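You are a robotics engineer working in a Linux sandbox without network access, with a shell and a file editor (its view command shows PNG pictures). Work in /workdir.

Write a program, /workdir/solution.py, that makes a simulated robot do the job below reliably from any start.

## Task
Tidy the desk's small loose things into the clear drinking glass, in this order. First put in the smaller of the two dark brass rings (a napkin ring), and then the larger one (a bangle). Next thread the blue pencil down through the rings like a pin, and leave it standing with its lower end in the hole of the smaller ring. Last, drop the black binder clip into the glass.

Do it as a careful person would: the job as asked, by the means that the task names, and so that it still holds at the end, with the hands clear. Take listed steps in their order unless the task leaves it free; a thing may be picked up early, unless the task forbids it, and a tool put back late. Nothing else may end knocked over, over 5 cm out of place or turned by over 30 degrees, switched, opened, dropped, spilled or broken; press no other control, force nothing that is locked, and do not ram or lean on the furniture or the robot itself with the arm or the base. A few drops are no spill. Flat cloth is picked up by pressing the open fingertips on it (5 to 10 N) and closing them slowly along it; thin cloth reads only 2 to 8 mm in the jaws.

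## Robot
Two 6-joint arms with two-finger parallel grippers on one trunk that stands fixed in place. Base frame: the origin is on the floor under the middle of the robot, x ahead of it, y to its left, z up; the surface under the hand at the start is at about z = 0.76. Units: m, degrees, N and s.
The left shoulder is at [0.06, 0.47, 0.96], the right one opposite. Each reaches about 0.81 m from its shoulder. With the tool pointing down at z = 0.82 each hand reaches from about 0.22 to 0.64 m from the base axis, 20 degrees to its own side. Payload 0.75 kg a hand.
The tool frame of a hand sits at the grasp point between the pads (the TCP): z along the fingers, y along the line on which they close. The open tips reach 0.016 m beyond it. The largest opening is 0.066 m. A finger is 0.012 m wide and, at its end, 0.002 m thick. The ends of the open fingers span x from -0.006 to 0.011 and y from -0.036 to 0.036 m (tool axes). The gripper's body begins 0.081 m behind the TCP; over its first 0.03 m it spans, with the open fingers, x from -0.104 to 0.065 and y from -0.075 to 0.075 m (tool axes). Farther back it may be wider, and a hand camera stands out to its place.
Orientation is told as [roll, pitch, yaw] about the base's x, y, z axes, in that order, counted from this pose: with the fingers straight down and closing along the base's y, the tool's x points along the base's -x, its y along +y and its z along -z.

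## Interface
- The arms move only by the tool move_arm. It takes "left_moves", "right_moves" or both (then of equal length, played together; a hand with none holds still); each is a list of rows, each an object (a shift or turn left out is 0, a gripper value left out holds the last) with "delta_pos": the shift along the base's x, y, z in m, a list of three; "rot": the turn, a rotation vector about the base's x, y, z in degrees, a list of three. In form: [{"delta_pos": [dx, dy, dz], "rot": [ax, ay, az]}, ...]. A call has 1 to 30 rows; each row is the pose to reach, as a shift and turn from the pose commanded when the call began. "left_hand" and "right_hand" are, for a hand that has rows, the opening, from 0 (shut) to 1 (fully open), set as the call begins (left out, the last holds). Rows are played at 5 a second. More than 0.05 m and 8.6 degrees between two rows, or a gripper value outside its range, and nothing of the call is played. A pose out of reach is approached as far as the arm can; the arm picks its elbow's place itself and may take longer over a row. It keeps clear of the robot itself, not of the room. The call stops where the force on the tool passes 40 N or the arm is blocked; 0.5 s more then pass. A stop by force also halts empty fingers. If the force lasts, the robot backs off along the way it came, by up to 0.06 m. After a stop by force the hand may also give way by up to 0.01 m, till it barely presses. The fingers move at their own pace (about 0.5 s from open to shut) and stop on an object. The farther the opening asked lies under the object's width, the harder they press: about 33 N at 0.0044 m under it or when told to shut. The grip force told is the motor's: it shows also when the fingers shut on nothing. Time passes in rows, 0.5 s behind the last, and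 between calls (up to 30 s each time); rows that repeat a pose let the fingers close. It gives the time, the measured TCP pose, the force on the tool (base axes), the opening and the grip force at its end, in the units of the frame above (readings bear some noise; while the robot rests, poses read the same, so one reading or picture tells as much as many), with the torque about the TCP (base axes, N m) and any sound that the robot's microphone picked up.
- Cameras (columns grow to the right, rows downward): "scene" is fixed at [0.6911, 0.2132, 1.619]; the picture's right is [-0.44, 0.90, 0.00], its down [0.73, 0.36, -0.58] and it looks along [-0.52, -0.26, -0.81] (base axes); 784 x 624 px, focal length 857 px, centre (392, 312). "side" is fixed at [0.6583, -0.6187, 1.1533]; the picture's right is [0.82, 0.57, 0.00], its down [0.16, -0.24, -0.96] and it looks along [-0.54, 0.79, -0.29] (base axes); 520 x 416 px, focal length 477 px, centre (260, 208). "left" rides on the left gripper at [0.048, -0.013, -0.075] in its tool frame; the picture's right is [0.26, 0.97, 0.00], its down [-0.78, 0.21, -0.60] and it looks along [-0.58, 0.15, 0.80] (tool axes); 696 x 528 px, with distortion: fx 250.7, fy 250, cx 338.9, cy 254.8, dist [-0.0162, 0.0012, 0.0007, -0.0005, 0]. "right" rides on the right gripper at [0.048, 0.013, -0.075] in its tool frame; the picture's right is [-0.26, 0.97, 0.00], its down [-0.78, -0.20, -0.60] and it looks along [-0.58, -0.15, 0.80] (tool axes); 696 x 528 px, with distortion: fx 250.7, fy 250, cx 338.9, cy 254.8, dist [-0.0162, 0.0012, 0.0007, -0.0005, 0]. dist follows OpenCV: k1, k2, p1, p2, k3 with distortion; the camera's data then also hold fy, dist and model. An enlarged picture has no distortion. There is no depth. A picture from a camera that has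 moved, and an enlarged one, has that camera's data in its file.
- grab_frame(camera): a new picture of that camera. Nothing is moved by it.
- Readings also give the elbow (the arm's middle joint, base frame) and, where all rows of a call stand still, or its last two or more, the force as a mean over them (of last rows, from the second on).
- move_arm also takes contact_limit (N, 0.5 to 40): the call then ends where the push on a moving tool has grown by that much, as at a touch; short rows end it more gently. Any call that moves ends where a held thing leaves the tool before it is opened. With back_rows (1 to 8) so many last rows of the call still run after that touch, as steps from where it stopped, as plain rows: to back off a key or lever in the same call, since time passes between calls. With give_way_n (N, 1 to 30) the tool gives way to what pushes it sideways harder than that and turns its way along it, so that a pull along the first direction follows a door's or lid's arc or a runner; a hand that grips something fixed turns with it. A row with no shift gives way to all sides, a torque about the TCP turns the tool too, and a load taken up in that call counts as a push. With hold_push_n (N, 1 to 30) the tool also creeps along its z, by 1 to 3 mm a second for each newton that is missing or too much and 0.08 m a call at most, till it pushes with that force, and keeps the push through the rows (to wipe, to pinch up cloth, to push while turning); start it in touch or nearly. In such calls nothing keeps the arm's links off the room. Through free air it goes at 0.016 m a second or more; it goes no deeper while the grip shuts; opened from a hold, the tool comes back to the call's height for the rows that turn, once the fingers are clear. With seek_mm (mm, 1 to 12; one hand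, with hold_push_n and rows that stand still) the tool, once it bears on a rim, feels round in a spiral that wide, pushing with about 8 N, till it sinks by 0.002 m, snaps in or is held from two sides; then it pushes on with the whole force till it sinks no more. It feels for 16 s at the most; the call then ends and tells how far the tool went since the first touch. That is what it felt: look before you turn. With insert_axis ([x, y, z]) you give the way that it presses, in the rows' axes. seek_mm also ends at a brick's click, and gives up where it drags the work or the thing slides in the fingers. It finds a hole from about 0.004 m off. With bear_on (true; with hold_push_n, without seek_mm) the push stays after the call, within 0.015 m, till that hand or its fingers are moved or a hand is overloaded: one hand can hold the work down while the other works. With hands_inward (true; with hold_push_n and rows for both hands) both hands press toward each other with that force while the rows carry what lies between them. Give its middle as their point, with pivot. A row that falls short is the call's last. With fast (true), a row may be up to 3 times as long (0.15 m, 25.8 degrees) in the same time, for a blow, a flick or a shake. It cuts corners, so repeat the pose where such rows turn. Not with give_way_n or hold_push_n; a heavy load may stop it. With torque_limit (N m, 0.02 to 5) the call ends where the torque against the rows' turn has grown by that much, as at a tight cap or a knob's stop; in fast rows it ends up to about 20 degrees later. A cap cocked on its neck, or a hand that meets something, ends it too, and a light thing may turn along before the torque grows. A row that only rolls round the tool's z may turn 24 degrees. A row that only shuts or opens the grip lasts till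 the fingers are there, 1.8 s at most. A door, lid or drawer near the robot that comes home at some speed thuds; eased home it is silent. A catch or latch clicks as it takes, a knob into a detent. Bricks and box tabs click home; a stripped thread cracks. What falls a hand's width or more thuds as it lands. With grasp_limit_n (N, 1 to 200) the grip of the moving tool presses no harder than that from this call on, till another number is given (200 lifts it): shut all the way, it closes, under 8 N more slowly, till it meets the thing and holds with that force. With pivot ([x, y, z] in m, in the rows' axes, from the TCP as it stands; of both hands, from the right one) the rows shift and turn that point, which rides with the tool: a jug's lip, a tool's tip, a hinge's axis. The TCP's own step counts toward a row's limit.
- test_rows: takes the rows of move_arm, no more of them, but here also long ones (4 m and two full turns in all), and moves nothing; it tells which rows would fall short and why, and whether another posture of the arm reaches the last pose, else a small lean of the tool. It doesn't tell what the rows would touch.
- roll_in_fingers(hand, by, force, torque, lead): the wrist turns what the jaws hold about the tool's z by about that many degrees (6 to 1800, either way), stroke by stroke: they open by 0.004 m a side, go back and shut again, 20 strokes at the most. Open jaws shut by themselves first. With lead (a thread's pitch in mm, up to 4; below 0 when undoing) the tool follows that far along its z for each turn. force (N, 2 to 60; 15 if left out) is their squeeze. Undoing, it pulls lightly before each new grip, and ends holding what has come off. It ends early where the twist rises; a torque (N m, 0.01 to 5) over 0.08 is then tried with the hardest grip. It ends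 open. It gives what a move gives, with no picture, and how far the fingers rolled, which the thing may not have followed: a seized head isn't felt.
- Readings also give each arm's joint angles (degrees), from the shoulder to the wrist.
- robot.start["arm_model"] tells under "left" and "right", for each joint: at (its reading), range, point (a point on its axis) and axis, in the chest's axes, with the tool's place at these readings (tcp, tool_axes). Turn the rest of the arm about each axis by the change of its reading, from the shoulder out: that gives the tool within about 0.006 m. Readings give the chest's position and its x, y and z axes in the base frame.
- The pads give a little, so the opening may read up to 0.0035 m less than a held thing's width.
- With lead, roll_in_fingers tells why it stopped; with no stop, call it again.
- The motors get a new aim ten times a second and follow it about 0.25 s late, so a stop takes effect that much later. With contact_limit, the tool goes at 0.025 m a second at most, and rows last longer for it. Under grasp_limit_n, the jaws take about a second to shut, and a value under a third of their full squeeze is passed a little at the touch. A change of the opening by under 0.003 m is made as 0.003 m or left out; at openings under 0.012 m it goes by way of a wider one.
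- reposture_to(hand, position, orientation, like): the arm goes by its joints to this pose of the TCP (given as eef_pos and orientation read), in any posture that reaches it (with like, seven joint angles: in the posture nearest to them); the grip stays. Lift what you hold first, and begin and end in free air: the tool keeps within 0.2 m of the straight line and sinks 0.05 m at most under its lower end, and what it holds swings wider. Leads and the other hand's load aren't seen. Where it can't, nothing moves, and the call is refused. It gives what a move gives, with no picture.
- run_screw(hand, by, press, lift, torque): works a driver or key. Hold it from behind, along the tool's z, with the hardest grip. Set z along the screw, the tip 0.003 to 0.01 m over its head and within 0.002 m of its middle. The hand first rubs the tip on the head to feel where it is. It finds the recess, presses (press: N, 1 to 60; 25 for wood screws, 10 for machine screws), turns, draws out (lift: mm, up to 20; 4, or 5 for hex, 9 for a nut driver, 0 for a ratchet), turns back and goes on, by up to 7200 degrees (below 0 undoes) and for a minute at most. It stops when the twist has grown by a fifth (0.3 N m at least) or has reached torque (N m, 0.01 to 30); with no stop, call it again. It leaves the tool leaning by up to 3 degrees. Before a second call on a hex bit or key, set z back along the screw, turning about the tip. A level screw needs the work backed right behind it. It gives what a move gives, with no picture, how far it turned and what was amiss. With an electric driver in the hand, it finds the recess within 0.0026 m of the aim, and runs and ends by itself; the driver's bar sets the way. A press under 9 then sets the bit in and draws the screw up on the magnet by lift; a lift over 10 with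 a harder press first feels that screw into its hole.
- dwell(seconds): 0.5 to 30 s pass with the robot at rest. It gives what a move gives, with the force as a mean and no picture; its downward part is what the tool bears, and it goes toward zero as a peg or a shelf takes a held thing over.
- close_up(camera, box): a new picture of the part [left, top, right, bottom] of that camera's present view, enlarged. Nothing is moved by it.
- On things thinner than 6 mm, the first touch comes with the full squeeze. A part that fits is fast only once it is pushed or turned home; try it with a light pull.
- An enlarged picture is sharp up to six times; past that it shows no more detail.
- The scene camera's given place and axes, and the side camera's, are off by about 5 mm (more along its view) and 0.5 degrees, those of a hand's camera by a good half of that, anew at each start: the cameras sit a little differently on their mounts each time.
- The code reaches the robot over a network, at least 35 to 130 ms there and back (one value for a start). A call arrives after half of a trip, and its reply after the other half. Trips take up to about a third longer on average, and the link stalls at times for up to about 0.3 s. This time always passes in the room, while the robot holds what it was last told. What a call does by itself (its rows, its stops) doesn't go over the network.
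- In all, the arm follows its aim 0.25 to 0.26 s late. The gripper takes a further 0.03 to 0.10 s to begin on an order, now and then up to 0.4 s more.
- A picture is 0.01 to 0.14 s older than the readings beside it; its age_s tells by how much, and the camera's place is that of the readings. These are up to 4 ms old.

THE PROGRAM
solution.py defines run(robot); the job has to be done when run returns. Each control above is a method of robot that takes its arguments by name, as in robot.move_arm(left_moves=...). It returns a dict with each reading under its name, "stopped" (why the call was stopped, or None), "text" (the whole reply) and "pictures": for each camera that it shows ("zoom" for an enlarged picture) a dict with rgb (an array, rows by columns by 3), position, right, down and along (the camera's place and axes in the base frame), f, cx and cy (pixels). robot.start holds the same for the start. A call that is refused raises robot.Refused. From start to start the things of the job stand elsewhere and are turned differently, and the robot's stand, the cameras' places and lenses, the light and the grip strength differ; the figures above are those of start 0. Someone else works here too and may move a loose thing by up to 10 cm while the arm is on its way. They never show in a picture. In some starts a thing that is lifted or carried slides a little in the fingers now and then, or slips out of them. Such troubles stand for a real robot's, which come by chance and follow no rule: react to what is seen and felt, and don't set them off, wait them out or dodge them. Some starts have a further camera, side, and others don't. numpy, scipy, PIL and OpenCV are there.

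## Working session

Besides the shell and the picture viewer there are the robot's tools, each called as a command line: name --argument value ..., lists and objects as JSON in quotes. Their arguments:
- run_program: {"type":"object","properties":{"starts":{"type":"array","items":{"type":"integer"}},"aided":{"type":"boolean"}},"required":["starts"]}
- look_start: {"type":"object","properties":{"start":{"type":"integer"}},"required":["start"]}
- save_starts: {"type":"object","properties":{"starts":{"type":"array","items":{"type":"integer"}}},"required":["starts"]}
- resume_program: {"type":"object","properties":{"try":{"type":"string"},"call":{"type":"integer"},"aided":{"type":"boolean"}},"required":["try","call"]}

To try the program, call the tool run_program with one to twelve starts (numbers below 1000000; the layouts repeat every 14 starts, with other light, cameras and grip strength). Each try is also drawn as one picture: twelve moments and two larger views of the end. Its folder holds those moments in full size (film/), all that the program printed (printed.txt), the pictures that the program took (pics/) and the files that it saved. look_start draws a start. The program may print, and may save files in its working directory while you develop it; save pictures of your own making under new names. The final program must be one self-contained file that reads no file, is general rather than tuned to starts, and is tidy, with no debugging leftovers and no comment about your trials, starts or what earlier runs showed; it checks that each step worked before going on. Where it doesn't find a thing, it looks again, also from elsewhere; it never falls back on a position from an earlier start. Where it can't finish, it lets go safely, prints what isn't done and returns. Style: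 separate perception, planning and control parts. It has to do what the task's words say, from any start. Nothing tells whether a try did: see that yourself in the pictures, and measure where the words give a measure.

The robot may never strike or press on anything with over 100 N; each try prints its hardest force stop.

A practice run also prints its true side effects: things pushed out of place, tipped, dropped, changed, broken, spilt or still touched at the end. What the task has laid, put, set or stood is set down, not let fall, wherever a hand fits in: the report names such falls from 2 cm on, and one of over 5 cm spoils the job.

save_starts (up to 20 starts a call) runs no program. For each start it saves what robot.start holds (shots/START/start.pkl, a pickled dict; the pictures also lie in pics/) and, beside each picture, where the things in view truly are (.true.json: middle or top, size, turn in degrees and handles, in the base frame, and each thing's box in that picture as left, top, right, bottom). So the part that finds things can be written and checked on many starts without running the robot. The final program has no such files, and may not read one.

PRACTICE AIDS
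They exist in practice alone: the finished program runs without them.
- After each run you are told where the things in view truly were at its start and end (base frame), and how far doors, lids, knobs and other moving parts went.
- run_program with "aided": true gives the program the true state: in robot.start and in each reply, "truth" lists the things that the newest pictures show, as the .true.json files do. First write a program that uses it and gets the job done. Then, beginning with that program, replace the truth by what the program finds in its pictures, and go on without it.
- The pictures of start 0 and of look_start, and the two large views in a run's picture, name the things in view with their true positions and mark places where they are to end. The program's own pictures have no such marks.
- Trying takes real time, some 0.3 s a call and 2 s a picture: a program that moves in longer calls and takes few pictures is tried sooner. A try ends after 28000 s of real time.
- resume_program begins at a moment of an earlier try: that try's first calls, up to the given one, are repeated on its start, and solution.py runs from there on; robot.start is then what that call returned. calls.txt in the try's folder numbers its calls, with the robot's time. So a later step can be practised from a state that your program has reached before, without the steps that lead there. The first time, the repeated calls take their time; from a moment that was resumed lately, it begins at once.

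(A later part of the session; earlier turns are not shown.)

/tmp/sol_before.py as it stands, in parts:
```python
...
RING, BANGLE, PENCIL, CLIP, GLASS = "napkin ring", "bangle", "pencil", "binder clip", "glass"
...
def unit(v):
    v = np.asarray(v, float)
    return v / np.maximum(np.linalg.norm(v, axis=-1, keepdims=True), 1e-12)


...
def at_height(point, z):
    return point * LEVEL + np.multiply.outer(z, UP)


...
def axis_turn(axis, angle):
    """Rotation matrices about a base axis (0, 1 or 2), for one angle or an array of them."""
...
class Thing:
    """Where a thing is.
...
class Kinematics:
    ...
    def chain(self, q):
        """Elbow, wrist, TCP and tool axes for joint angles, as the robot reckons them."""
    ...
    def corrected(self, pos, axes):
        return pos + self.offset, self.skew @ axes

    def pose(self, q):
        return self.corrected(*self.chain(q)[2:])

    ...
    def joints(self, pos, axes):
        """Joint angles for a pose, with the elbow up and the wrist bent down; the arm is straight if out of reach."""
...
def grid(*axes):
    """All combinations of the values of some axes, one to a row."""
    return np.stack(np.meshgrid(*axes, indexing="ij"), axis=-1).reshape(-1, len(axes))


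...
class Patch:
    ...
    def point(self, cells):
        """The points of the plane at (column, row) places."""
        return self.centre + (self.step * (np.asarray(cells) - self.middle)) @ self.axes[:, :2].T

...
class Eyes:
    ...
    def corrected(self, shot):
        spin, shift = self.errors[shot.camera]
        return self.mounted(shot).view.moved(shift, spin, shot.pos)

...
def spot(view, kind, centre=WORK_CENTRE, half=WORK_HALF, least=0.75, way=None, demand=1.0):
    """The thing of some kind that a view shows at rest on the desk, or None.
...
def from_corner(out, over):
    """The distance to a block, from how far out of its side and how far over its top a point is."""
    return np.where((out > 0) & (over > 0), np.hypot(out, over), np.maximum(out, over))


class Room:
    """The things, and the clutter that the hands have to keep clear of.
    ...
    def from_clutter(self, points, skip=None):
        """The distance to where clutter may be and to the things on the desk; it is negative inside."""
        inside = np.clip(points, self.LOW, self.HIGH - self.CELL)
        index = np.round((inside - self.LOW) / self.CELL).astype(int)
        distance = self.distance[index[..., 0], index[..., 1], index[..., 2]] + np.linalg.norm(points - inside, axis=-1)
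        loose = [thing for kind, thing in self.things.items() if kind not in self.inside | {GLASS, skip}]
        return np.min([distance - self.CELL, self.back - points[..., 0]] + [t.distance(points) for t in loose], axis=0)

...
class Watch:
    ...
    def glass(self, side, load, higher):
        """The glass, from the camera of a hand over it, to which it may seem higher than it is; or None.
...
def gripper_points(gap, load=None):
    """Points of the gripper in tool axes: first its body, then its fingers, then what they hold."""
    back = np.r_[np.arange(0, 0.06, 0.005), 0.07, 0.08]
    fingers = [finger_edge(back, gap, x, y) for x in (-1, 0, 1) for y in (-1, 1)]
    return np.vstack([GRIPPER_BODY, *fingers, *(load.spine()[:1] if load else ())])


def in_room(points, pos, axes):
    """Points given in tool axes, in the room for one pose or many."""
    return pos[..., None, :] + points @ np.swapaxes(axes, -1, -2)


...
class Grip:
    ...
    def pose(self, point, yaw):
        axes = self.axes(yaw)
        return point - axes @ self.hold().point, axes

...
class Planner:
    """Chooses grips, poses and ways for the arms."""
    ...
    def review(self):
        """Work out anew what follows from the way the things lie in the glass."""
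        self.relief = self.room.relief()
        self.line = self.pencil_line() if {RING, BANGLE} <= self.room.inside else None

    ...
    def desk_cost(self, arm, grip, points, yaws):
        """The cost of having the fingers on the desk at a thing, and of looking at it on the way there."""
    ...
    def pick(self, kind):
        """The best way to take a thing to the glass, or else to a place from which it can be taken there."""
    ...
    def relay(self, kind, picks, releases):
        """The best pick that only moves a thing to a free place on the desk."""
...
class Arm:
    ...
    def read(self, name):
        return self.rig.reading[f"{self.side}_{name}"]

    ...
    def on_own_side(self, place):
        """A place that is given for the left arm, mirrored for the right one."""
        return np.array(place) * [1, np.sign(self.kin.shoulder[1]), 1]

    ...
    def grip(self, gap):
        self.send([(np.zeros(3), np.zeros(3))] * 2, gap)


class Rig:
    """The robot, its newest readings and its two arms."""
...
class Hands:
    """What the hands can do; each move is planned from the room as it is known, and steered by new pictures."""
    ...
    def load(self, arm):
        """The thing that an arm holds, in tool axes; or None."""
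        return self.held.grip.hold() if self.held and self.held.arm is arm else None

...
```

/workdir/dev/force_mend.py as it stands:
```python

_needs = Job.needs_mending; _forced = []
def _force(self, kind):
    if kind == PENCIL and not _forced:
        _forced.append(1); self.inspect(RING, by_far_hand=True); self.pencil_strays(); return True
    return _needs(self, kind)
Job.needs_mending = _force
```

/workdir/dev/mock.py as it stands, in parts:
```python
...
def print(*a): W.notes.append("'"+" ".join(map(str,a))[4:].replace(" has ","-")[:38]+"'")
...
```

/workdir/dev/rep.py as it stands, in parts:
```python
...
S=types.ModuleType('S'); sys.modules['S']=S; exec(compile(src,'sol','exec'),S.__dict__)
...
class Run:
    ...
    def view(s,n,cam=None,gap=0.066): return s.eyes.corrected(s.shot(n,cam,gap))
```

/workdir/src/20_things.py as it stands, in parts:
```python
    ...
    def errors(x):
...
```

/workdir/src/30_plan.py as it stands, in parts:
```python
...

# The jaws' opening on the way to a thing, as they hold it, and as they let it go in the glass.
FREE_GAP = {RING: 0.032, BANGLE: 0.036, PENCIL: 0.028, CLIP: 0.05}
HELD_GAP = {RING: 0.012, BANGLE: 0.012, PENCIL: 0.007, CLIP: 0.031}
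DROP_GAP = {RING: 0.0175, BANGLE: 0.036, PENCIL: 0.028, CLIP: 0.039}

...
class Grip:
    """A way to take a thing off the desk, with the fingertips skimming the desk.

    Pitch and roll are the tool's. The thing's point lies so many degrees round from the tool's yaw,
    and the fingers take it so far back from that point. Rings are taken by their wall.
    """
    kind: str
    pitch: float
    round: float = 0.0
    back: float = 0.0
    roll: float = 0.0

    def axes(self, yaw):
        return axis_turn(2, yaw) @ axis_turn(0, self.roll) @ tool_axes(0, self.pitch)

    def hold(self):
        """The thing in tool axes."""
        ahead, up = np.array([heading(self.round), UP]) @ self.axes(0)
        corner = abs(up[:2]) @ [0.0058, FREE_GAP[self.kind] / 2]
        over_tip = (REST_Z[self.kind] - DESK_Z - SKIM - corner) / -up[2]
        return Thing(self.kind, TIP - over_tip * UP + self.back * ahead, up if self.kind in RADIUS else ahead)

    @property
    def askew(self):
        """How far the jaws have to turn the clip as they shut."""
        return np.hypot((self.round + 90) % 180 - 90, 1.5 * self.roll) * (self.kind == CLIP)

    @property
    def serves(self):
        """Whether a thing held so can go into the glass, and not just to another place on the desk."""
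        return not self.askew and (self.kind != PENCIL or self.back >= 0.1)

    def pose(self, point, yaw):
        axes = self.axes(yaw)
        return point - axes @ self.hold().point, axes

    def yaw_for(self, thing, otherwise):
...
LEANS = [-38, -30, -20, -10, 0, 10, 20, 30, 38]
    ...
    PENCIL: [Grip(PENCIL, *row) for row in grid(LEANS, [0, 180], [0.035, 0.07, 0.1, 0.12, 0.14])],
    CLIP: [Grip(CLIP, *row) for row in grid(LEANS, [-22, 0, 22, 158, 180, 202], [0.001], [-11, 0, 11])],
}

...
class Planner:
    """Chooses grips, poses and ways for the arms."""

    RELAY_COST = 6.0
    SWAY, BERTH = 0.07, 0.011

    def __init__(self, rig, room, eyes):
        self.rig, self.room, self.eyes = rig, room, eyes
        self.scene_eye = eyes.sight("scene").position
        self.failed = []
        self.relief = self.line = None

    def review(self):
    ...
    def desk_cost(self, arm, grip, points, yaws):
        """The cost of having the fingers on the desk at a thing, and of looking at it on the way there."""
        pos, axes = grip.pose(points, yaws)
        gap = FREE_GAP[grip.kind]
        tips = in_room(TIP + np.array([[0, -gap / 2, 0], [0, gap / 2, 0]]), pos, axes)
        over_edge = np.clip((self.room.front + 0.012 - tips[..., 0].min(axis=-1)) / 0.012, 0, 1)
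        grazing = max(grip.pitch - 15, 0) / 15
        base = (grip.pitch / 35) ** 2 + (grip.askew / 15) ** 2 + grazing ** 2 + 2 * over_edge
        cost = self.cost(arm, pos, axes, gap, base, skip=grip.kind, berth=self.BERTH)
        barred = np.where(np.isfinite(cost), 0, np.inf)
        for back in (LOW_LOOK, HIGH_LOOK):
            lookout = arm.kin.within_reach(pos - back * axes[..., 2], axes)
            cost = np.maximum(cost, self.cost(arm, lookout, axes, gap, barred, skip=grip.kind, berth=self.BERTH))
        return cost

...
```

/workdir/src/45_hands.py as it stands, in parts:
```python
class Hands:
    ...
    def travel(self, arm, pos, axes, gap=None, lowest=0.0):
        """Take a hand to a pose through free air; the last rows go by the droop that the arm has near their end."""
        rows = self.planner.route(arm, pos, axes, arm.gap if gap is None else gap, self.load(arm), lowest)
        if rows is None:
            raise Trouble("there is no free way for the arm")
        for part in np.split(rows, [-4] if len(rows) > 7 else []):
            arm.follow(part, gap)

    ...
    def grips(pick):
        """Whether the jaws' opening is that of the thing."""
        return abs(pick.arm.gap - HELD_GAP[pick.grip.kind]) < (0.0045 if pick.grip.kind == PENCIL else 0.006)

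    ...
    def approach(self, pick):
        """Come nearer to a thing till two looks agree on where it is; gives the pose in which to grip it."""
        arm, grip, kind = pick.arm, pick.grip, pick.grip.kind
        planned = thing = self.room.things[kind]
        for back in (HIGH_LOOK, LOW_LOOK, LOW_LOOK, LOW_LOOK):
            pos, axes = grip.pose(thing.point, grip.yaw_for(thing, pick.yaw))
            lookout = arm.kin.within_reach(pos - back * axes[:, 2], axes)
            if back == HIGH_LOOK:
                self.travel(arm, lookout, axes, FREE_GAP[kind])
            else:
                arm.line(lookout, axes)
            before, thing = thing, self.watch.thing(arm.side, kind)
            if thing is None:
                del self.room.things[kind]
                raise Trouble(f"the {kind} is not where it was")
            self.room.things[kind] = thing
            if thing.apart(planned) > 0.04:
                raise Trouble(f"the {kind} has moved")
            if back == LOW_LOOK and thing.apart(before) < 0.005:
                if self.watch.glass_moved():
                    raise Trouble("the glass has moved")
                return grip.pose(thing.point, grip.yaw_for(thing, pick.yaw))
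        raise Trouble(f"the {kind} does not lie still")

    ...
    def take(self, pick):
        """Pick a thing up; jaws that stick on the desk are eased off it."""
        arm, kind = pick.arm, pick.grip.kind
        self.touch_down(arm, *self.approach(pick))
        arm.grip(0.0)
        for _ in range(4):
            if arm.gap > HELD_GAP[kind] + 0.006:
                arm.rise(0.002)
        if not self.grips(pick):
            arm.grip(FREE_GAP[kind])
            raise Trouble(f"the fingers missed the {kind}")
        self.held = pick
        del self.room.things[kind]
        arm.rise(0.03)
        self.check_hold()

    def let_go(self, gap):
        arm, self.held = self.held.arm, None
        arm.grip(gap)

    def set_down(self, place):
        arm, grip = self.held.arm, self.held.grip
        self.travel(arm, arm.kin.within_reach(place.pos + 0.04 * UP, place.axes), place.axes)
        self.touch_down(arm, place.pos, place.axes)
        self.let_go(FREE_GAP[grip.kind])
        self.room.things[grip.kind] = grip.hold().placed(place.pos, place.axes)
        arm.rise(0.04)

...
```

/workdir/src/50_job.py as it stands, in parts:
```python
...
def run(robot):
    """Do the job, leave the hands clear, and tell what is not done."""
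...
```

View /workdir/runs/044_start84/film.png

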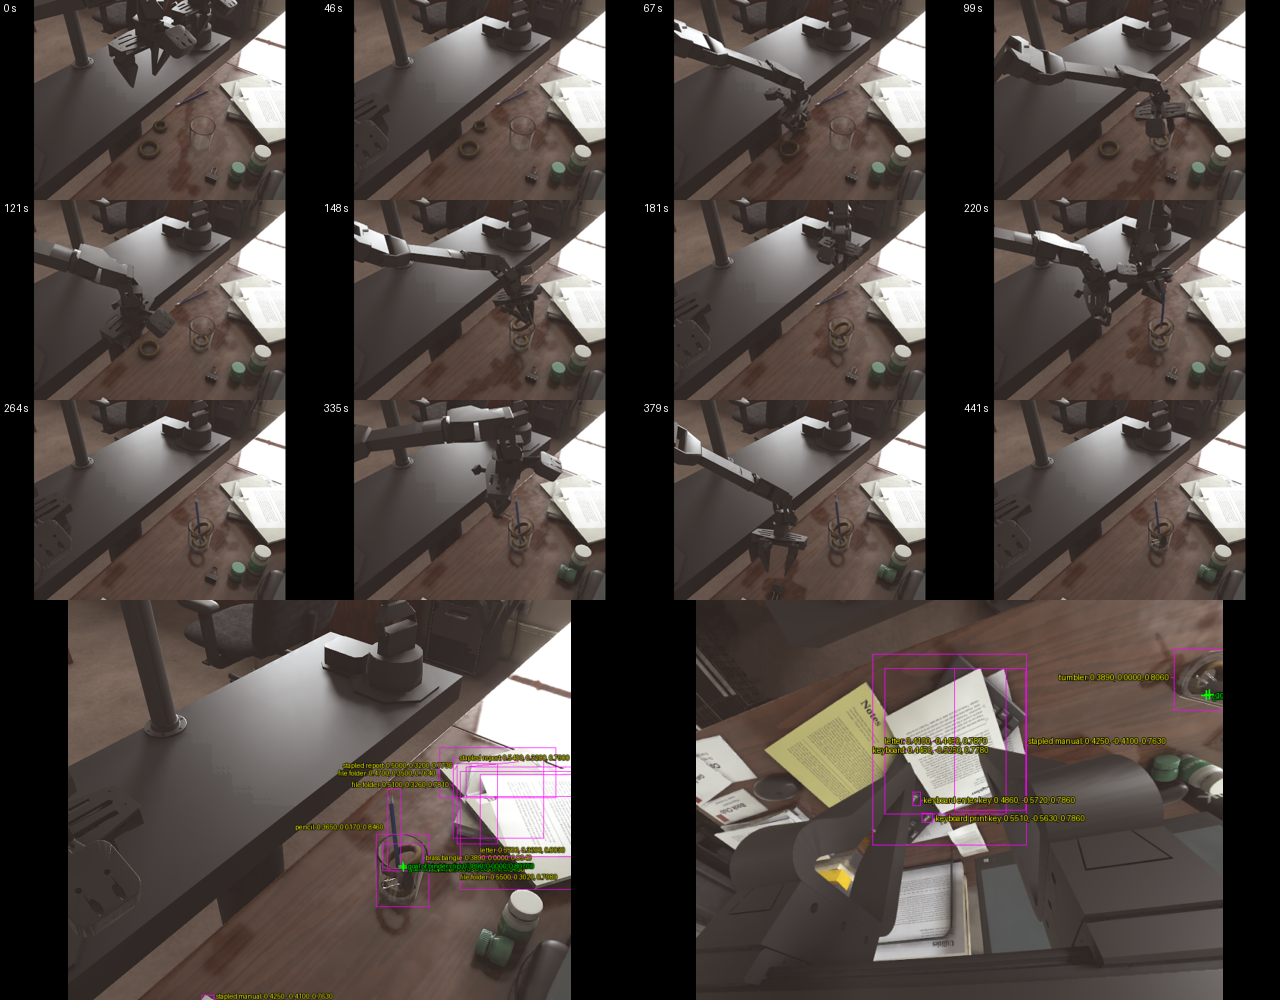

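```bash
cd /workdir; ls runs/044_start84/pics | grep png | tr '\n' ' '; echo; awk 'NR>165{printf "%s:%s:%s ", $1,$2,substr($4,1,1)}' runs/044_start84/calls.txt
```

```text
000_left.png 000_right.png 000_scene.png 000_side.png 003_scene.png 004_left.png 005_right.png 008_scene.png 009_left.png 010_right.png 017_scene.png 022_right.png 024_right.png 025_scene.png 047_right.png 049_right.png 054_right.png 069_zoom.png 070_zoom.png 074_scene.png 078_right.png 080_right.png 081_scene.png 100_right.png 102_right.png 106_right.png 121_zoom.png 122_zoom.png 126_scene.png 130_left.png 132_left.png 134_left.png 135_scene.png 156_zoom.png 157_zoom.png 160_zoom.png 161_zoom.png 165_zoom.png 166_zoom.png 174_zoom.png 175_zoom.png 184_zoom.png 185_zoom.png 190_zoom.png 191_zoom.png 199_zoom.png 200_zoom.png 204_scene.png 205_zoom.png 209_right.png 211_right.png 213_right.png 216_scene.png 217_zoom.png 221_right.png 223_right.png 224_scene.png 258_scene.png 259_zoom.png 263_right.png 265_right.png 266_scene.png 287_right.png 289_right.png 293_right.png 296_right.png 309_scene.png 312_zoom.png 313_zoom.png 
166:240.1:m 167:240.9:m 168:240.9:c 169:241.9:c 170:244.4:m 171:246.0:m 172:252.6:m 173:253.5:m 174:255.0:m 175:256.6:m 176:256.6:c 177:257.4:c 178:263.1:m 179:264.4:m 180:264.5:g 181:265.0:c 182:282.1:m 183:283.4:m 184:283.5:g 185:284.9:m 186:285.0:g 187:288.2:m 188:288.3:g 189:293.6:m 190:294.9:m 191:295.0:g 192:297.0:c 193:312.9:m 194:314.5:m 195:314.5:g 196:316.2:m 197:316.3:g 198:316.8:g 199:318.2:m 200:319.0:m 201:319.8:m 202:320.9:m 203:321.6:m 204:322.4:m 205:323.2:m 206:324.0:m 207:324.8:m 208:325.5:m 209:326.3:m 210:327.4:m 211:328.6:m 212:335.2:m 213:340.6:m 214:341.9:m 215:342.7:m 216:343.5:m 217:344.2:m 218:345.0:m 219:345.9:m 220:346.7:m 221:347.4:m 222:348.2:m 223:348.9:m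 224:349.7:m 225:350.4:m 226:351.6:m 227:353.0:m 228:355.6:m 229:356.9:m 230:357.0:g 231:357.5:c 232:375.6:m 233:377.0:m 234:377.0:g 235:378.8:m 236:378.9:g 237:379.3:g 238:380.4:m 239:381.1:m 240:381.9:m 241:382.6:m 242:383.6:m 243:384.4:m 244:385.1:m 245:385.9:m 246:386.6:m 247:387.4:m 248:388.1:m 249:388.9:m 250:389.8:m 251:390.5:m 252:391.2:m 253:392.4:m 254:393.7:m 255:399.6:m 256:400.9:m 257:401.0:g 258:402.1:m 259:402.2:g 260:403.9:m 261:404.6:m 262:405.4:m 263:405.4:g 264:406.4:m 265:407.1:m 266:407.2:g 267:408.6:m 268:409.3:m 269:410.1:m 270:410.8:m 271:412.2:m 272:412.9:m 273:413.9:m 274:415.4:m 275:417.2:m 276:421.6:m 277:423.0:m 278:423.1:g 279:429.7:m 280:431.1:m 281:431.1:c 282:431.9:c 283:439.3:m 284:440.7:m 
```

```bash
cd /workdir && python - <<'E'
import cv2,numpy as np,glob
ims=[]
for n in ['204','209','211','213','216','221','223','224','258']:
    f=glob.glob(f'runs/044_start84/pics/{n}_*.png')[0]; im=cv2.imread(f).astype(float)
    if 'scene' in f: im=im[260:624,304:784]
    im=np.clip(im*100/np.median(im),0,255).astype(np.uint8); k=520/im.shape[1]; im=cv2.resize(im,None,fx=k,fy=k,interpolation=cv2.INTER_AREA)
    o=np.zeros((395,520,3),np.uint8); h=min(395,im.shape[0]); o[:h]=im[:h]; cv2.putText(o,f.split('/')[-1][:-4],(4,18),0,0.6,(0,255,255),2); ims.append(o)
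cv2.imwrite('v/a.png',np.vstack([np.hstack(ims[i:i+3]) for i in range(0,len(ims),3)]))
E
```

```text
(no output)
```

View /workdir/v/a.png

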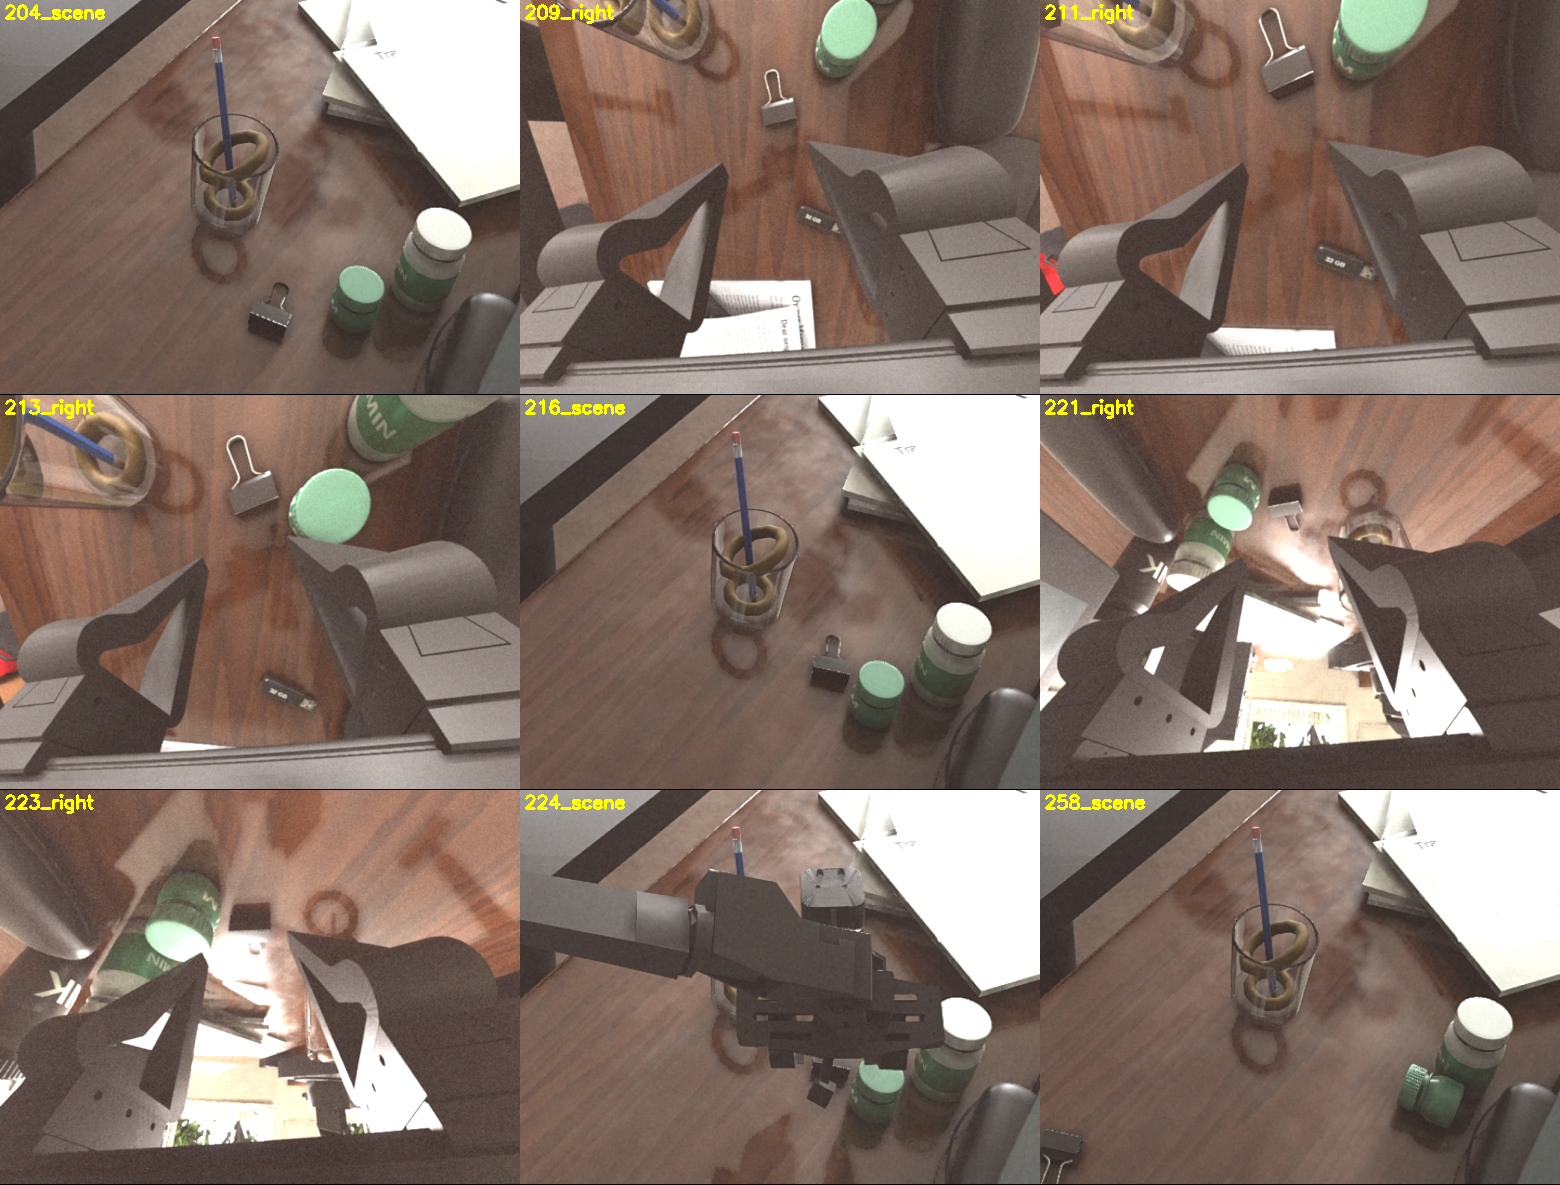

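save_starts --starts '[84]'

```text
shots/84: start.pkl, pics/000_scene.true.json, pics/000_right.true.json, pics/000_left.true.json, pics/000_side.true.json
```

```bash
cd /workdir && cat dev/mock.py | cut -c1-240
```

```text
import sys; ARGS=sys.argv[1:]; __name__='x'
exec(open('/workdir/dev/tp.py').read())
exec(compile(open('/workdir/src/50_job.py').read(),'job','exec'))
import traceback
class Refused(Exception): pass
class World:
    Refused=Refused
    def __init__(s,seed):
        s.rng=np.random.default_rng(seed); s.rig,s.room,s.P=fake(seed%14); s.rig.robot=s; s.room.lookalikes=[]
        s.true=copy.copy(s.room); s.true.things=dict(s.room.things); s.true.inside=set(); s.true.back=1.0
        s.cmd={}; s.held=None; s.notes=[]; s.calls=0; s.worst=(1,''); s.worstg=(1,'')
        for side,a in s.rig.arms.items(): a.forget_command(); s.cmd[side]=a.q
        s.move=s.rng.choice([RING,BANGLE,PENCIL,CLIP,GLASS]); s.slip=s.rng.choice([0,0.004,0.01])
    def shove(s,kind):
        t=s.true.things[kind]
        for _ in range(200):
            n=replace(t,point=t.point+s.rng.uniform(0.05,0.1)*heading(s.rng.uniform(0,360)))
            sp=n.spine()[0]; sp=at_height(sp,0.77) if kind==GLASS else sp
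            if s.true.from_clutter(sp,kind).min()>0.015 and (kind==GLASS or s.true.from_glass(sp).min()>0.02) and sp[:,0].min()>s.true.front-0.005 and sp[:,0].max()<0.6 and abs(sp[:,1]).max()<0.3:
                if kind==GLASS: s.true.follow_glass(n)
                else: s.true.things[kind]=n
                s.notes.append(f'moved {kind[:4]} {n.middle()[:2].round(2)}'); return
    def drop(s,arm):
        t=s.held[1].placed(arm.pos,arm.axes); s.held=None; k=t.kind; G=s.true.things[GLASS].point
        if norm((t.point-G)[:2])<0.03:
            s.true.inside.add(k); w=heading(s.rng.uniform(0,360) if k!=PENCIL else azimuth_of(-t.way)+s.rng.normal(0,30))
            if k==BANGLE: t=replace(t,way=turn(s.rng.uniform(20,50)*w)@UP)
            s.true.things[k]={RING:Thing(k,at_height(G,0.778)),BANGLE:Thing(k,at_height(G,s.rng.choice([0.836,0.846])),t.way*np.sign(t.way[2])),CLIP:Thing(k,at_height(G+0.008*w,s.rng.choice([0.8,0.85]))),
                PENCIL:Thing(k,at_height(G-0.01*w,0.772),unit(at_height(G-0.01*w,0.772)-at_height(G+0.02*w,0.836)))}[k]
        else:
            w=UP if k in RADIUS else unit(t.way*LEVEL); s.true.things[k]=Thing(k,at_height(t.middle(),REST_Z[k])+(k==PENCIL)*0.086*w,w)
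    def move_arm(s,**k):
        s.calls+=1; side='left' if 'left_moves' in k else 'right'; a=s.rig.arms[side]; r=s.rig.reading; r['stopped']=None; r[side+'_wrist_force']=[0,0,5]
        g=k.get(side+'_hand')
        if g is not None:
            g*=FULL_GAP
            if s.held and s.held[0] is a:
                if g>a.gap+0.001: s.drop(a)
                else: g=a.gap
            elif g<0.001:
                for kind,t in list(s.true.things.items()):
                    if kind!=GLASS and a.gap>0.01 and min(t.distance(a.pos+a.axes@(TIP-d*UP)) for d in ((0.004,0.016) if kind in s.true.inside else (0.004,)))<0.002 and (kind not in s.true.inside or kind==PENCIL):
                        s.held=(a,s.true.things.pop(kind).held(a.pos,a.axes)); s.true.inside.discard(kind); g=HELD_GAP[kind]; break
            r[side+'_finger_gap']=g
        p0,R0=a.kin.chain(s.cmd[side])[2:]; assert len(k[side+'_moves'])<=30
        for row in k[side+'_moves']:
            c=a.kin.joints(p0+row['delta_pos'],turn(row['rot'])@R0); s.cmd[side]=c
            q=np.clip(a.q,c-a.play(c),c+a.play(c)); p,R=a.kin.pose(q)
            if ((q<a.kin.limits[:,0])|(q>a.kin.limits[:,1])).any(): s.notes.append('LIMIT'); break
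            pts=in_room(gripper_points(a.gap),p,R)
            if pts[:,2].min()<DESK_Z-0.0005:
                r[side+'_wrist_force']=[0,0,15]; lift=DESK_Z-pts[:,2].min(); q=a.kin.joints(p+lift*UP,R); pts=pts+lift*UP
                if lift>0.012: s.notes.append('RAMDESK')
            setq(a,q); where=[f.name for f in traceback.extract_stack()[:-1] if "45_" in f.filename][::-1][:2]; where=["<".join(where)]
            T=s.true; keep=T.things; T.things={GLASS:keep[GLASS],**{x:keep[x] for x in T.inside}}
            d=T.from_clutter(pts).min()+T.CELL/2; T.things=keep
            if d<s.worst[0]: s.worst=(round(d,3),where)
            d=T.from_glass(pts[:len(GRIPPER_BODY)],True).min()
            if d<s.worstg[0]: s.worstg=(round(d,3),where)
            if s.move and s.move in T.things and s.move not in T.inside and norm(p-T.things[s.move].middle())<0.2 : s.shove(s.move); s.move=None
            if (a.gap<0.002 or abs(a.gap-0.048)<0.001) and BANGLE in T.inside and p[2]<0.865 and norm((p-keep[GLASS].point)[:2])<0.04: keep[BANGLE]=replace(keep[BANGLE],point=at_height(keep[BANGLE].point,0.835),way=unit(UP+0.55*unit(keep[BA
            if s.held and s.held[0] is a and s.rng.random()<s.slip and p[0]>0.27:
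                s.notes.append('slip '+s.held[1].kind[:4]); s.drop(a); r[side+'_finger_gap']=0.0; r['stopped']='slipped'; s.cmd[side]=a.q; break
        return r
class MockWatch(Watch):
    def glance(s,camera='scene',held=None):
        for k,t in W.true.things.items():
            if k==GLASS: s.room.follow_glass(t)
            elif k not in W.true.inside and (camera!='scene' or W.rng.random()<0.85): s.room.things[k]=t
    def thing(s,side,kind): return W.true.things.get(kind) if kind not in W.true.inside else None
    def glass(s,side,load,higher): return W.true.things[GLASS]
    def glass_moved(s,view=None): return s.room.follow_glass(W.true.things[GLASS])>0.03
    def aligned(s,camera,kinds,top): return [camera] if norm(s.room.things[GLASS].point-W.true.things[GLASS].point)<0.02 and W.rng.random()<0.93 else []
    def note_glass(s): pass
    def in_glass(s,views,kind,demand=1.0):
        if kind in W.true.inside: s.room.things[kind]=W.true.things[kind]; s.room.inside.add(kind)
def fit_upright_pencil(views,guess,doubt):
    return replace(W.held[1].placed(W.held[0].pos,W.held[0].axes) if W.held else W.true.things[PENCIL],score=2)
def init(j,robot):
    j.rig,j.room,j.planner=W.rig,W.room,W.P; j.eyes=W.P.eyes; j.watch=MockWatch(j.eyes,j.room); j.hands=Hands(j.rig,j.room,j.watch,j.planner)
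Job.__init__=init
_p=print
def print(*a): W.notes.append("'"+" ".join(map(str,a))[4:].replace(" has ","-")[:38]+"'")
_pick=Planner.pick
def pick(s,kind):
    p=_pick(s,kind); W.notes.append(f'{kind[:2]}{p.cost:.0f}'+'R'*bool(p.relay)); return p
Planner.pick=pick
import os
if os.environ.get('MEND'): exec(open('/workdir/dev/force_mend.py').read())
for seed in map(int,ARGS):
    _forced=[]
    W=World(seed)
    try: run(W)
    except Exception: W.notes.append("EXC "+traceback.format_exc().strip().split("\n")[-1])
    _p(seed,'OK' if len(W.true.inside)==4 else 'FAIL',W.calls,'clut',W.worst[0],W.worst[1][0] if W.worst[0]<0.012 else '','glass',W.worstg[0],W.worstg[1][0] if W.worstg[0]<0.01 else '',' '.join(W.notes),flush=True)
```

```bash
cd /workdir/dev && python - <<'E'
import json
for t in json.load(open('/workdir/shots/84/pics/000_scene.true.json')) if True else []:
    if isinstance(t,dict) and any(k in t['name'] for k in('jar','bottle','lid','usb','case')): print(t['name'],t.get('centre'),t.get('size'))
E
cat >> rep.py <<'E'
import pickle,os
from scipy.spatial.transform import Rotation
def setq(arm,q):
    r=arm.rig.reading; k=arm.kin; pos,axes=k.chain(q)[2:]
    a=np.zeros(7); a[k.JOINTS]=np.asarray(q)*k.signs; r[arm.side+'_joint angles']=a; r[arm.side+'_eef_pos']=pos
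    r[arm.side+'_orientation']=Rotation.from_matrix(axes@S.TOOL_DOWN).as_euler('xyz',degrees=True)
def world(run):
    r=Run(run); n=int(run.split('start')[1]); n=n if os.path.exists(f'/workdir/shots/{n}') else n%14
    st=pickle.load(open(f'/workdir/shots/{n}/start.pkl','rb')); rig=S.Rig(types.SimpleNamespace(start=st))
    for side,a in rig.arms.items():
        a.kin.skew,a.kin.offset=r.eyes.errors[side]; setq(a,a.kin.joints(a.on_own_side(S.Hands.PARK),S.TOOL_DOWN))
    r.eyes.rig=rig; r.rig=rig
    r.room=S.Room([r.eyes.corrected(s) for s in r.shots],dict(r.things)); r.P=S.Planner(rig,r.room,r.eyes)
    return r
def fill(r,lean=(0.02,-0.015)):
    """rings and pencil in the glass"""
    g=r.room.things[S.GLASS].point; T=r.room.things
    T[S.RING]=S.Thing(S.RING,S.at_height(g,0.778)); T[S.BANGLE]=S.Thing(S.BANGLE,S.at_height(g,0.833),S.unit([0.3,0.3,1]))
    w=S.unit([*lean,0]); tip=S.at_height(g+0.012*w,0.772); T[S.PENCIL]=S.Thing(S.PENCIL,tip,S.unit(0.5*w-0.866*S.UP))
    r.room.inside|={S.RING,S.BANGLE,S.PENCIL}; r.P.review()
E
cat > t45.py <<'E'
from rep import *
import time
r=world('044_start84'); fill(r); room=r.room
c=S.spot(r.view(216),S.CLIP); print(c); room.things[S.CLIP]=c
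t=time.time(); p=r.P.pick(S.CLIP); print(time.time()-t,p.arm.side,p.grip,p.yaw,p.cost,p.relay and p.relay.pos)
pos,axes=p.grip.pose(c.point,p.yaw); print('desk cost',r.P.desk_cost(p.arm,p.grip,c.point,np.array([p.yaw])))
pts=S.in_room(S.gripper_points(0.05),pos,axes); print('loose',room.from_clutter(pts,S.CLIP).min())
d=np.hypot(pts[:,0]-0.54,pts[:,1]+0.03)-0.02; print('true jar',S.from_corner(d,pts[:,2]-0.806).min())
i=lambda x,k:int(round((x-room.LOW[k])/room.CELL))
h=(room.distance<0).sum(axis=2)
print('y',np.arange(i(-0.09,1),i(0.08,1))*room.CELL+room.LOW[1])
for x in range(i(0.48,0),i(0.61,0)): print('%.3f'%(x*room.CELL+room.LOW[0]),' '.join('%2d'%v if v else ' .' for v in h[x,i(-0.09,1):i(0.08,1)]))
E
python t45.py
```

```text
NoneTraceback (most recent call last):
  File "/workdir/dev/t45.py", line 5, in <module>
    t=time.time(); p=r.P.pick(S.CLIP); print(time.time()-t,p.arm.side,p.grip,p.yaw,p.cost,p.relay and p.relay.pos)
                     ~~~~~~~~^^^^^^^^
  File "sol", line 1422, in pick
  File "sol", line 1297, in yaw_for
AttributeError: 'NoneType' object has no attribute 'way'
```

```bash
cd /workdir/dev && python - <<'E'
import json,glob
seen=set()
for f in glob.glob('/workdir/shots/84/pics/*.true.json'):
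    j=json.load(open(f)); L=j if isinstance(j,list) else next(v for v in j.values() if isinstance(v,list))
    for t in L:
        k=(t['name'],str(t.get('centre')))
        if k not in seen: seen.add(k); print(t['name'],t.get('centre'),t.get('size'),t.get('yaw'),end=' | ')
E
sed -i 's/c=S.spot(r.view(216),S.CLIP); print(c)/print(S.find_things(r.view(216),S.CLIP,S.WORK_CENTRE,S.WORK_HALF)[:2]); c=S.spot(r.view(213,gap=0.05),S.CLIP); print(c)/' t45.py; python t45.py
```

```text
napkin ring [0.239, -0.02, 0.766] [0.057, 0.057, 0.017] 6.0 | tumbler [0.391, 0.005, 0.806] [0.08, 0.078, 0.092] 66.0 | brass bangle [0.275, -0.122, 0.766] [0.077, 0.077, 0.017] 121.0 | pencil [0.239, 0.182, 0.764] [0.172, 0.008, 0.008] 73.0 | binder clip [0.484, -0.068, 0.768] [0.032, 0.053, 0.017] 14.0 | monitor [0.7, -0.215, 0.975] [0.51, 0.2, 0.43] -88.0 | lid [0.575, 0.03, 0.844] [0.044, 0.044, 0.014] -90.0 | lid [0.54, -0.03, 0.799] [0.038, 0.038, 0.014] -90.0 | usb stick [0.54, -0.2, 0.764] [0.058, 0.018, 0.009] -20.0 | vitamin bottle [0.575, 0.03, 0.804] [0.048, 0.048, 0.088] -90.0 | balm jar [0.54, -0.03, 0.781] [0.04, 0.04, 0.043] -90.0 | letter [0.41, -0.445, 0.787] None None | stapled manual [0.425, -0.41, 0.763] [0.2, 0.25, 0.006] -82.0 | lid [0.67, 0.09, 0.879] [0.049, 0.049, 0.014] -90.0 | [Thing(kind='binder clip', point=array([ 0.4861, -0.0125,  0.766 ]), way=array([-0.3633,  0.9317,  0.    ]), score=0.46054662290964304), Thing(kind='binder clip', point=array([0.3734, 0.0209, 0.766 ]), way=array([0.4679, 0.8838, 0.    ]), score=0.3837965914462421)]
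Thing(kind='binder clip', point=array([ 0.4937, -0.0139,  0.766 ]), way=array([-0.4115,  0.9114,  0.    ]), score=0.6178198941893409)
10.771106004714966 right Grip(kind='binder clip', pitch=np.float64(20.0), round=np.float64(0.0), back=np.float64(0.001), roll=np.float64(-11.0)) 114.3 85.52313303835695 [ 0.3405 -0.1941  0.7835]
desk cost [75.0446]
loose -0.02588854381999832
true jar -0.007380028963494323
y [-0.092 -0.084 -0.076 -0.068 -0.06  -0.052 -0.044 -0.036 -0.028 -0.02  -0.012 -0.004  0.004  0.012  0.02   0.028  0.036  0.044  0.052  0.06   0.068]
0.478  .  .  .  .  .  .  .  .  .  .  .  .  .  .  .  .  .  .  .  .  .
0.486  .  .  .  .  .  .  .  .  .  .  .  .  .  .  .  .  .  .  .  .  .
0.494  .  .  .  .  .  .  .  .  .  .  .  .  .  .  .  .  .  .  .  .  .
0.502  .  .  .  .  .  .  .  .  .  .  .  .  .  .  .  .  .  .  .  .  .
0.510  .  .  .  .  .  .  .  .  .  .  .  .  .  .  .  .  .  .  .  .  .
0.518  .  .  .  .  .  .  .  7  8  7  .  .  .  .  .  .  .  .  .  .  .
0.526  .  .  .  .  .  .  .  8  9  8  7  4  .  .  .  .  .  .  .  .  .
0.534  .  .  .  .  .  .  6  7  8  8  8  8  .  .  .  .  .  .  .  .  .
0.542  .  .  .  .  .  .  5  7  7  8  7  .  .  .  .  .  .  .  .  .  .
0.550  .  .  .  .  .  .  .  6  6  6  .  .  .  .  . 14 13 13  7  .  .
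0.558  .  .  .  .  .  .  .  .  .  .  .  .  .  . 14 14 14 13 12  .  .
0.566  .  .  .  .  .  .  .  .  .  .  .  .  . 13 13 14 14 13 12  .  .
0.574  .  .  .  .  .  .  .  .  .  .  .  .  . 13 13 13 13 13 12 11  .
0.582  .  .  .  .  .  .  .  .  .  .  .  .  .  . 12 12 12 12 12 11  .
0.590  .  .  .  .  .  .  .  .  .  .  .  .  .  .  .  .  . 11 10  9  .
0.598  .  .  .  .  .  .  .  .  .  .  .  .  .  .  .  .  .  2  1  .  .
```

```bash
cd /workdir && python - <<'E'
p='src/30_plan.py'; s=open(p).read()
def rep(a,b,n=1):
    global s
    assert s.count(a)==n,(a,s.count(a)); s=s.replace(a,b)
rep('''# The jaws' opening on the way to a thing, as they hold it, and as they let it go in the glass.
FREE_GAP = {RING: 0.032, BANGLE: 0.036, PENCIL: 0.028, CLIP: 0.05}
HELD_GAP = {RING: 0.012, BANGLE: 0.012, PENCIL: 0.007, CLIP: 0.031}
''','''HANDLES = "clip's handles"

# The jaws' opening on the way to a thing, as they hold it, and as they let it go in the glass.
FREE_GAP = {RING: 0.032, BANGLE: 0.036, PENCIL: 0.028, CLIP: 0.05, HANDLES: 0.028}
HELD_GAP = {RING: 0.012, BANGLE: 0.012, PENCIL: 0.007, CLIP: 0.031, HANDLES: 0.011}
''')
rep('''    and the fingers take it so far back from that point. Rings are taken by their wall.
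''','''    and the fingers take it so far back from that point. Rings are taken by their wall,
    and the clip by its body or, where there is no room for that, by its handles.
''')
rep('''    def axes(self, yaw):
        return axis_turn(2, yaw) @ axis_turn(0, self.roll)''','''    @property
    def part(self):
        """What the jaws shut on."""
        return HANDLES if self.back < 0 else self.kind

    def axes(self, yaw):
        return axis_turn(2, yaw) @ axis_turn(0, self.roll)''')
rep("FREE_GAP[self.kind] / 2]","FREE_GAP[self.part] / 2]")
rep("return not self.askew and (self.kind != PENCIL or self.back >= 0.1)","return not self.askew and self.part != HANDLES and (self.kind != PENCIL or self.back >= 0.1)")
rep('''    CLIP: [Grip(CLIP, *row) for row in grid(LEANS, [-22, 0, 22, 158, 180, 202], [0.001], [-11, 0, 11])],
''','''    CLIP: [Grip(CLIP, *row) for row in grid(LEANS, [-22, 0, 22, 158, 180, 202], [0.001, -0.029], [-11, 0, 11])],
''')
rep("gap = FREE_GAP[grip.kind]","gap = FREE_GAP[grip.part]")
rep("+ grazing ** 2 + 2 * over_edge","+ grazing ** 2 + 2 * over_edge\n        base = base + self.HANDLES_COST * (grip.part == HANDLES)")
rep("    RELAY_COST = 6.0\n","    RELAY_COST, HANDLES_COST = 6.0, 2.0\n")
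open(p,'w').write(s)
p='src/45_hands.py'; s=open(p).read()
rep("HELD_GAP[pick.grip.kind])","HELD_GAP[pick.grip.part])")
rep("self.travel(arm, lookout, axes, FREE_GAP[kind])","self.travel(arm, lookout, axes, FREE_GAP[grip.part])")
rep("arm, kind = pick.arm, pick.grip.kind\n","arm, kind, part = pick.arm, pick.grip.kind, pick.grip.part\n")
rep("HELD_GAP[kind] + 0.006","HELD_GAP[part] + 0.006")
rep("arm.grip(FREE_GAP[kind])","arm.grip(FREE_GAP[part])")
rep("self.let_go(FREE_GAP[grip.kind])","self.let_go(FREE_GAP[grip.part])")
open(p,'w').write(s)
E
grep -n "FREE_GAP\|HELD_GAP" src/*.py | cut -c1-150; cd dev; sed -i '/^i=lambda/,$d' t45.py; sed -i 's/S.gripper_points(0.05)/S.gripper_points(S.FREE_GAP[p.grip.part])/' t45.py; python t45.py | tail -4
```

```text
src/30_plan.py:10:FREE_GAP = {RING: 0.032, BANGLE: 0.036, PENCIL: 0.028, CLIP: 0.05, HANDLES: 0.028}
src/30_plan.py:11:HELD_GAP = {RING: 0.012, BANGLE: 0.012, PENCIL: 0.007, CLIP: 0.031, HANDLES: 0.011}
src/30_plan.py:101:        corner = abs(up[:2]) @ [0.0058, FREE_GAP[self.part] / 2]
src/30_plan.py:227:        gap = FREE_GAP[grip.part]
src/30_plan.py:304:        return self.entry(arm, pos[:, None], axes, cost, HELD_GAP[grip.kind], grip.hold())
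src/30_plan.py:399:        hidden = [shaded(arm_points(arm.kin, pos + rise * UP, axes, HELD_GAP[PENCIL]), self.scene_eye, self.marks())
src/45_hands.py:58:        return abs(pick.arm.gap - HELD_GAP[pick.grip.part]) < (0.0045 if pick.grip.kind == PENCIL else 0.006)
src/45_hands.py:72:                self.travel(arm, lookout, axes, FREE_GAP[grip.part])
src/45_hands.py:109:            if arm.gap > HELD_GAP[part] + 0.006:
src/45_hands.py:112:            arm.grip(FREE_GAP[part])
src/45_hands.py:127:        self.let_go(FREE_GAP[grip.part])
12.664781093597412 left Grip(kind='binder clip', pitch=np.float64(-38.0), round=np.float64(22.0), back=np.float64(-0.029), roll=np.float64(11.0)) 92.3 42.772186364235246 [ 0.3088 -0.1739  0.7782]
desk cost [23.5272]
loose 0.0
true jar 0.03684646371975432
```

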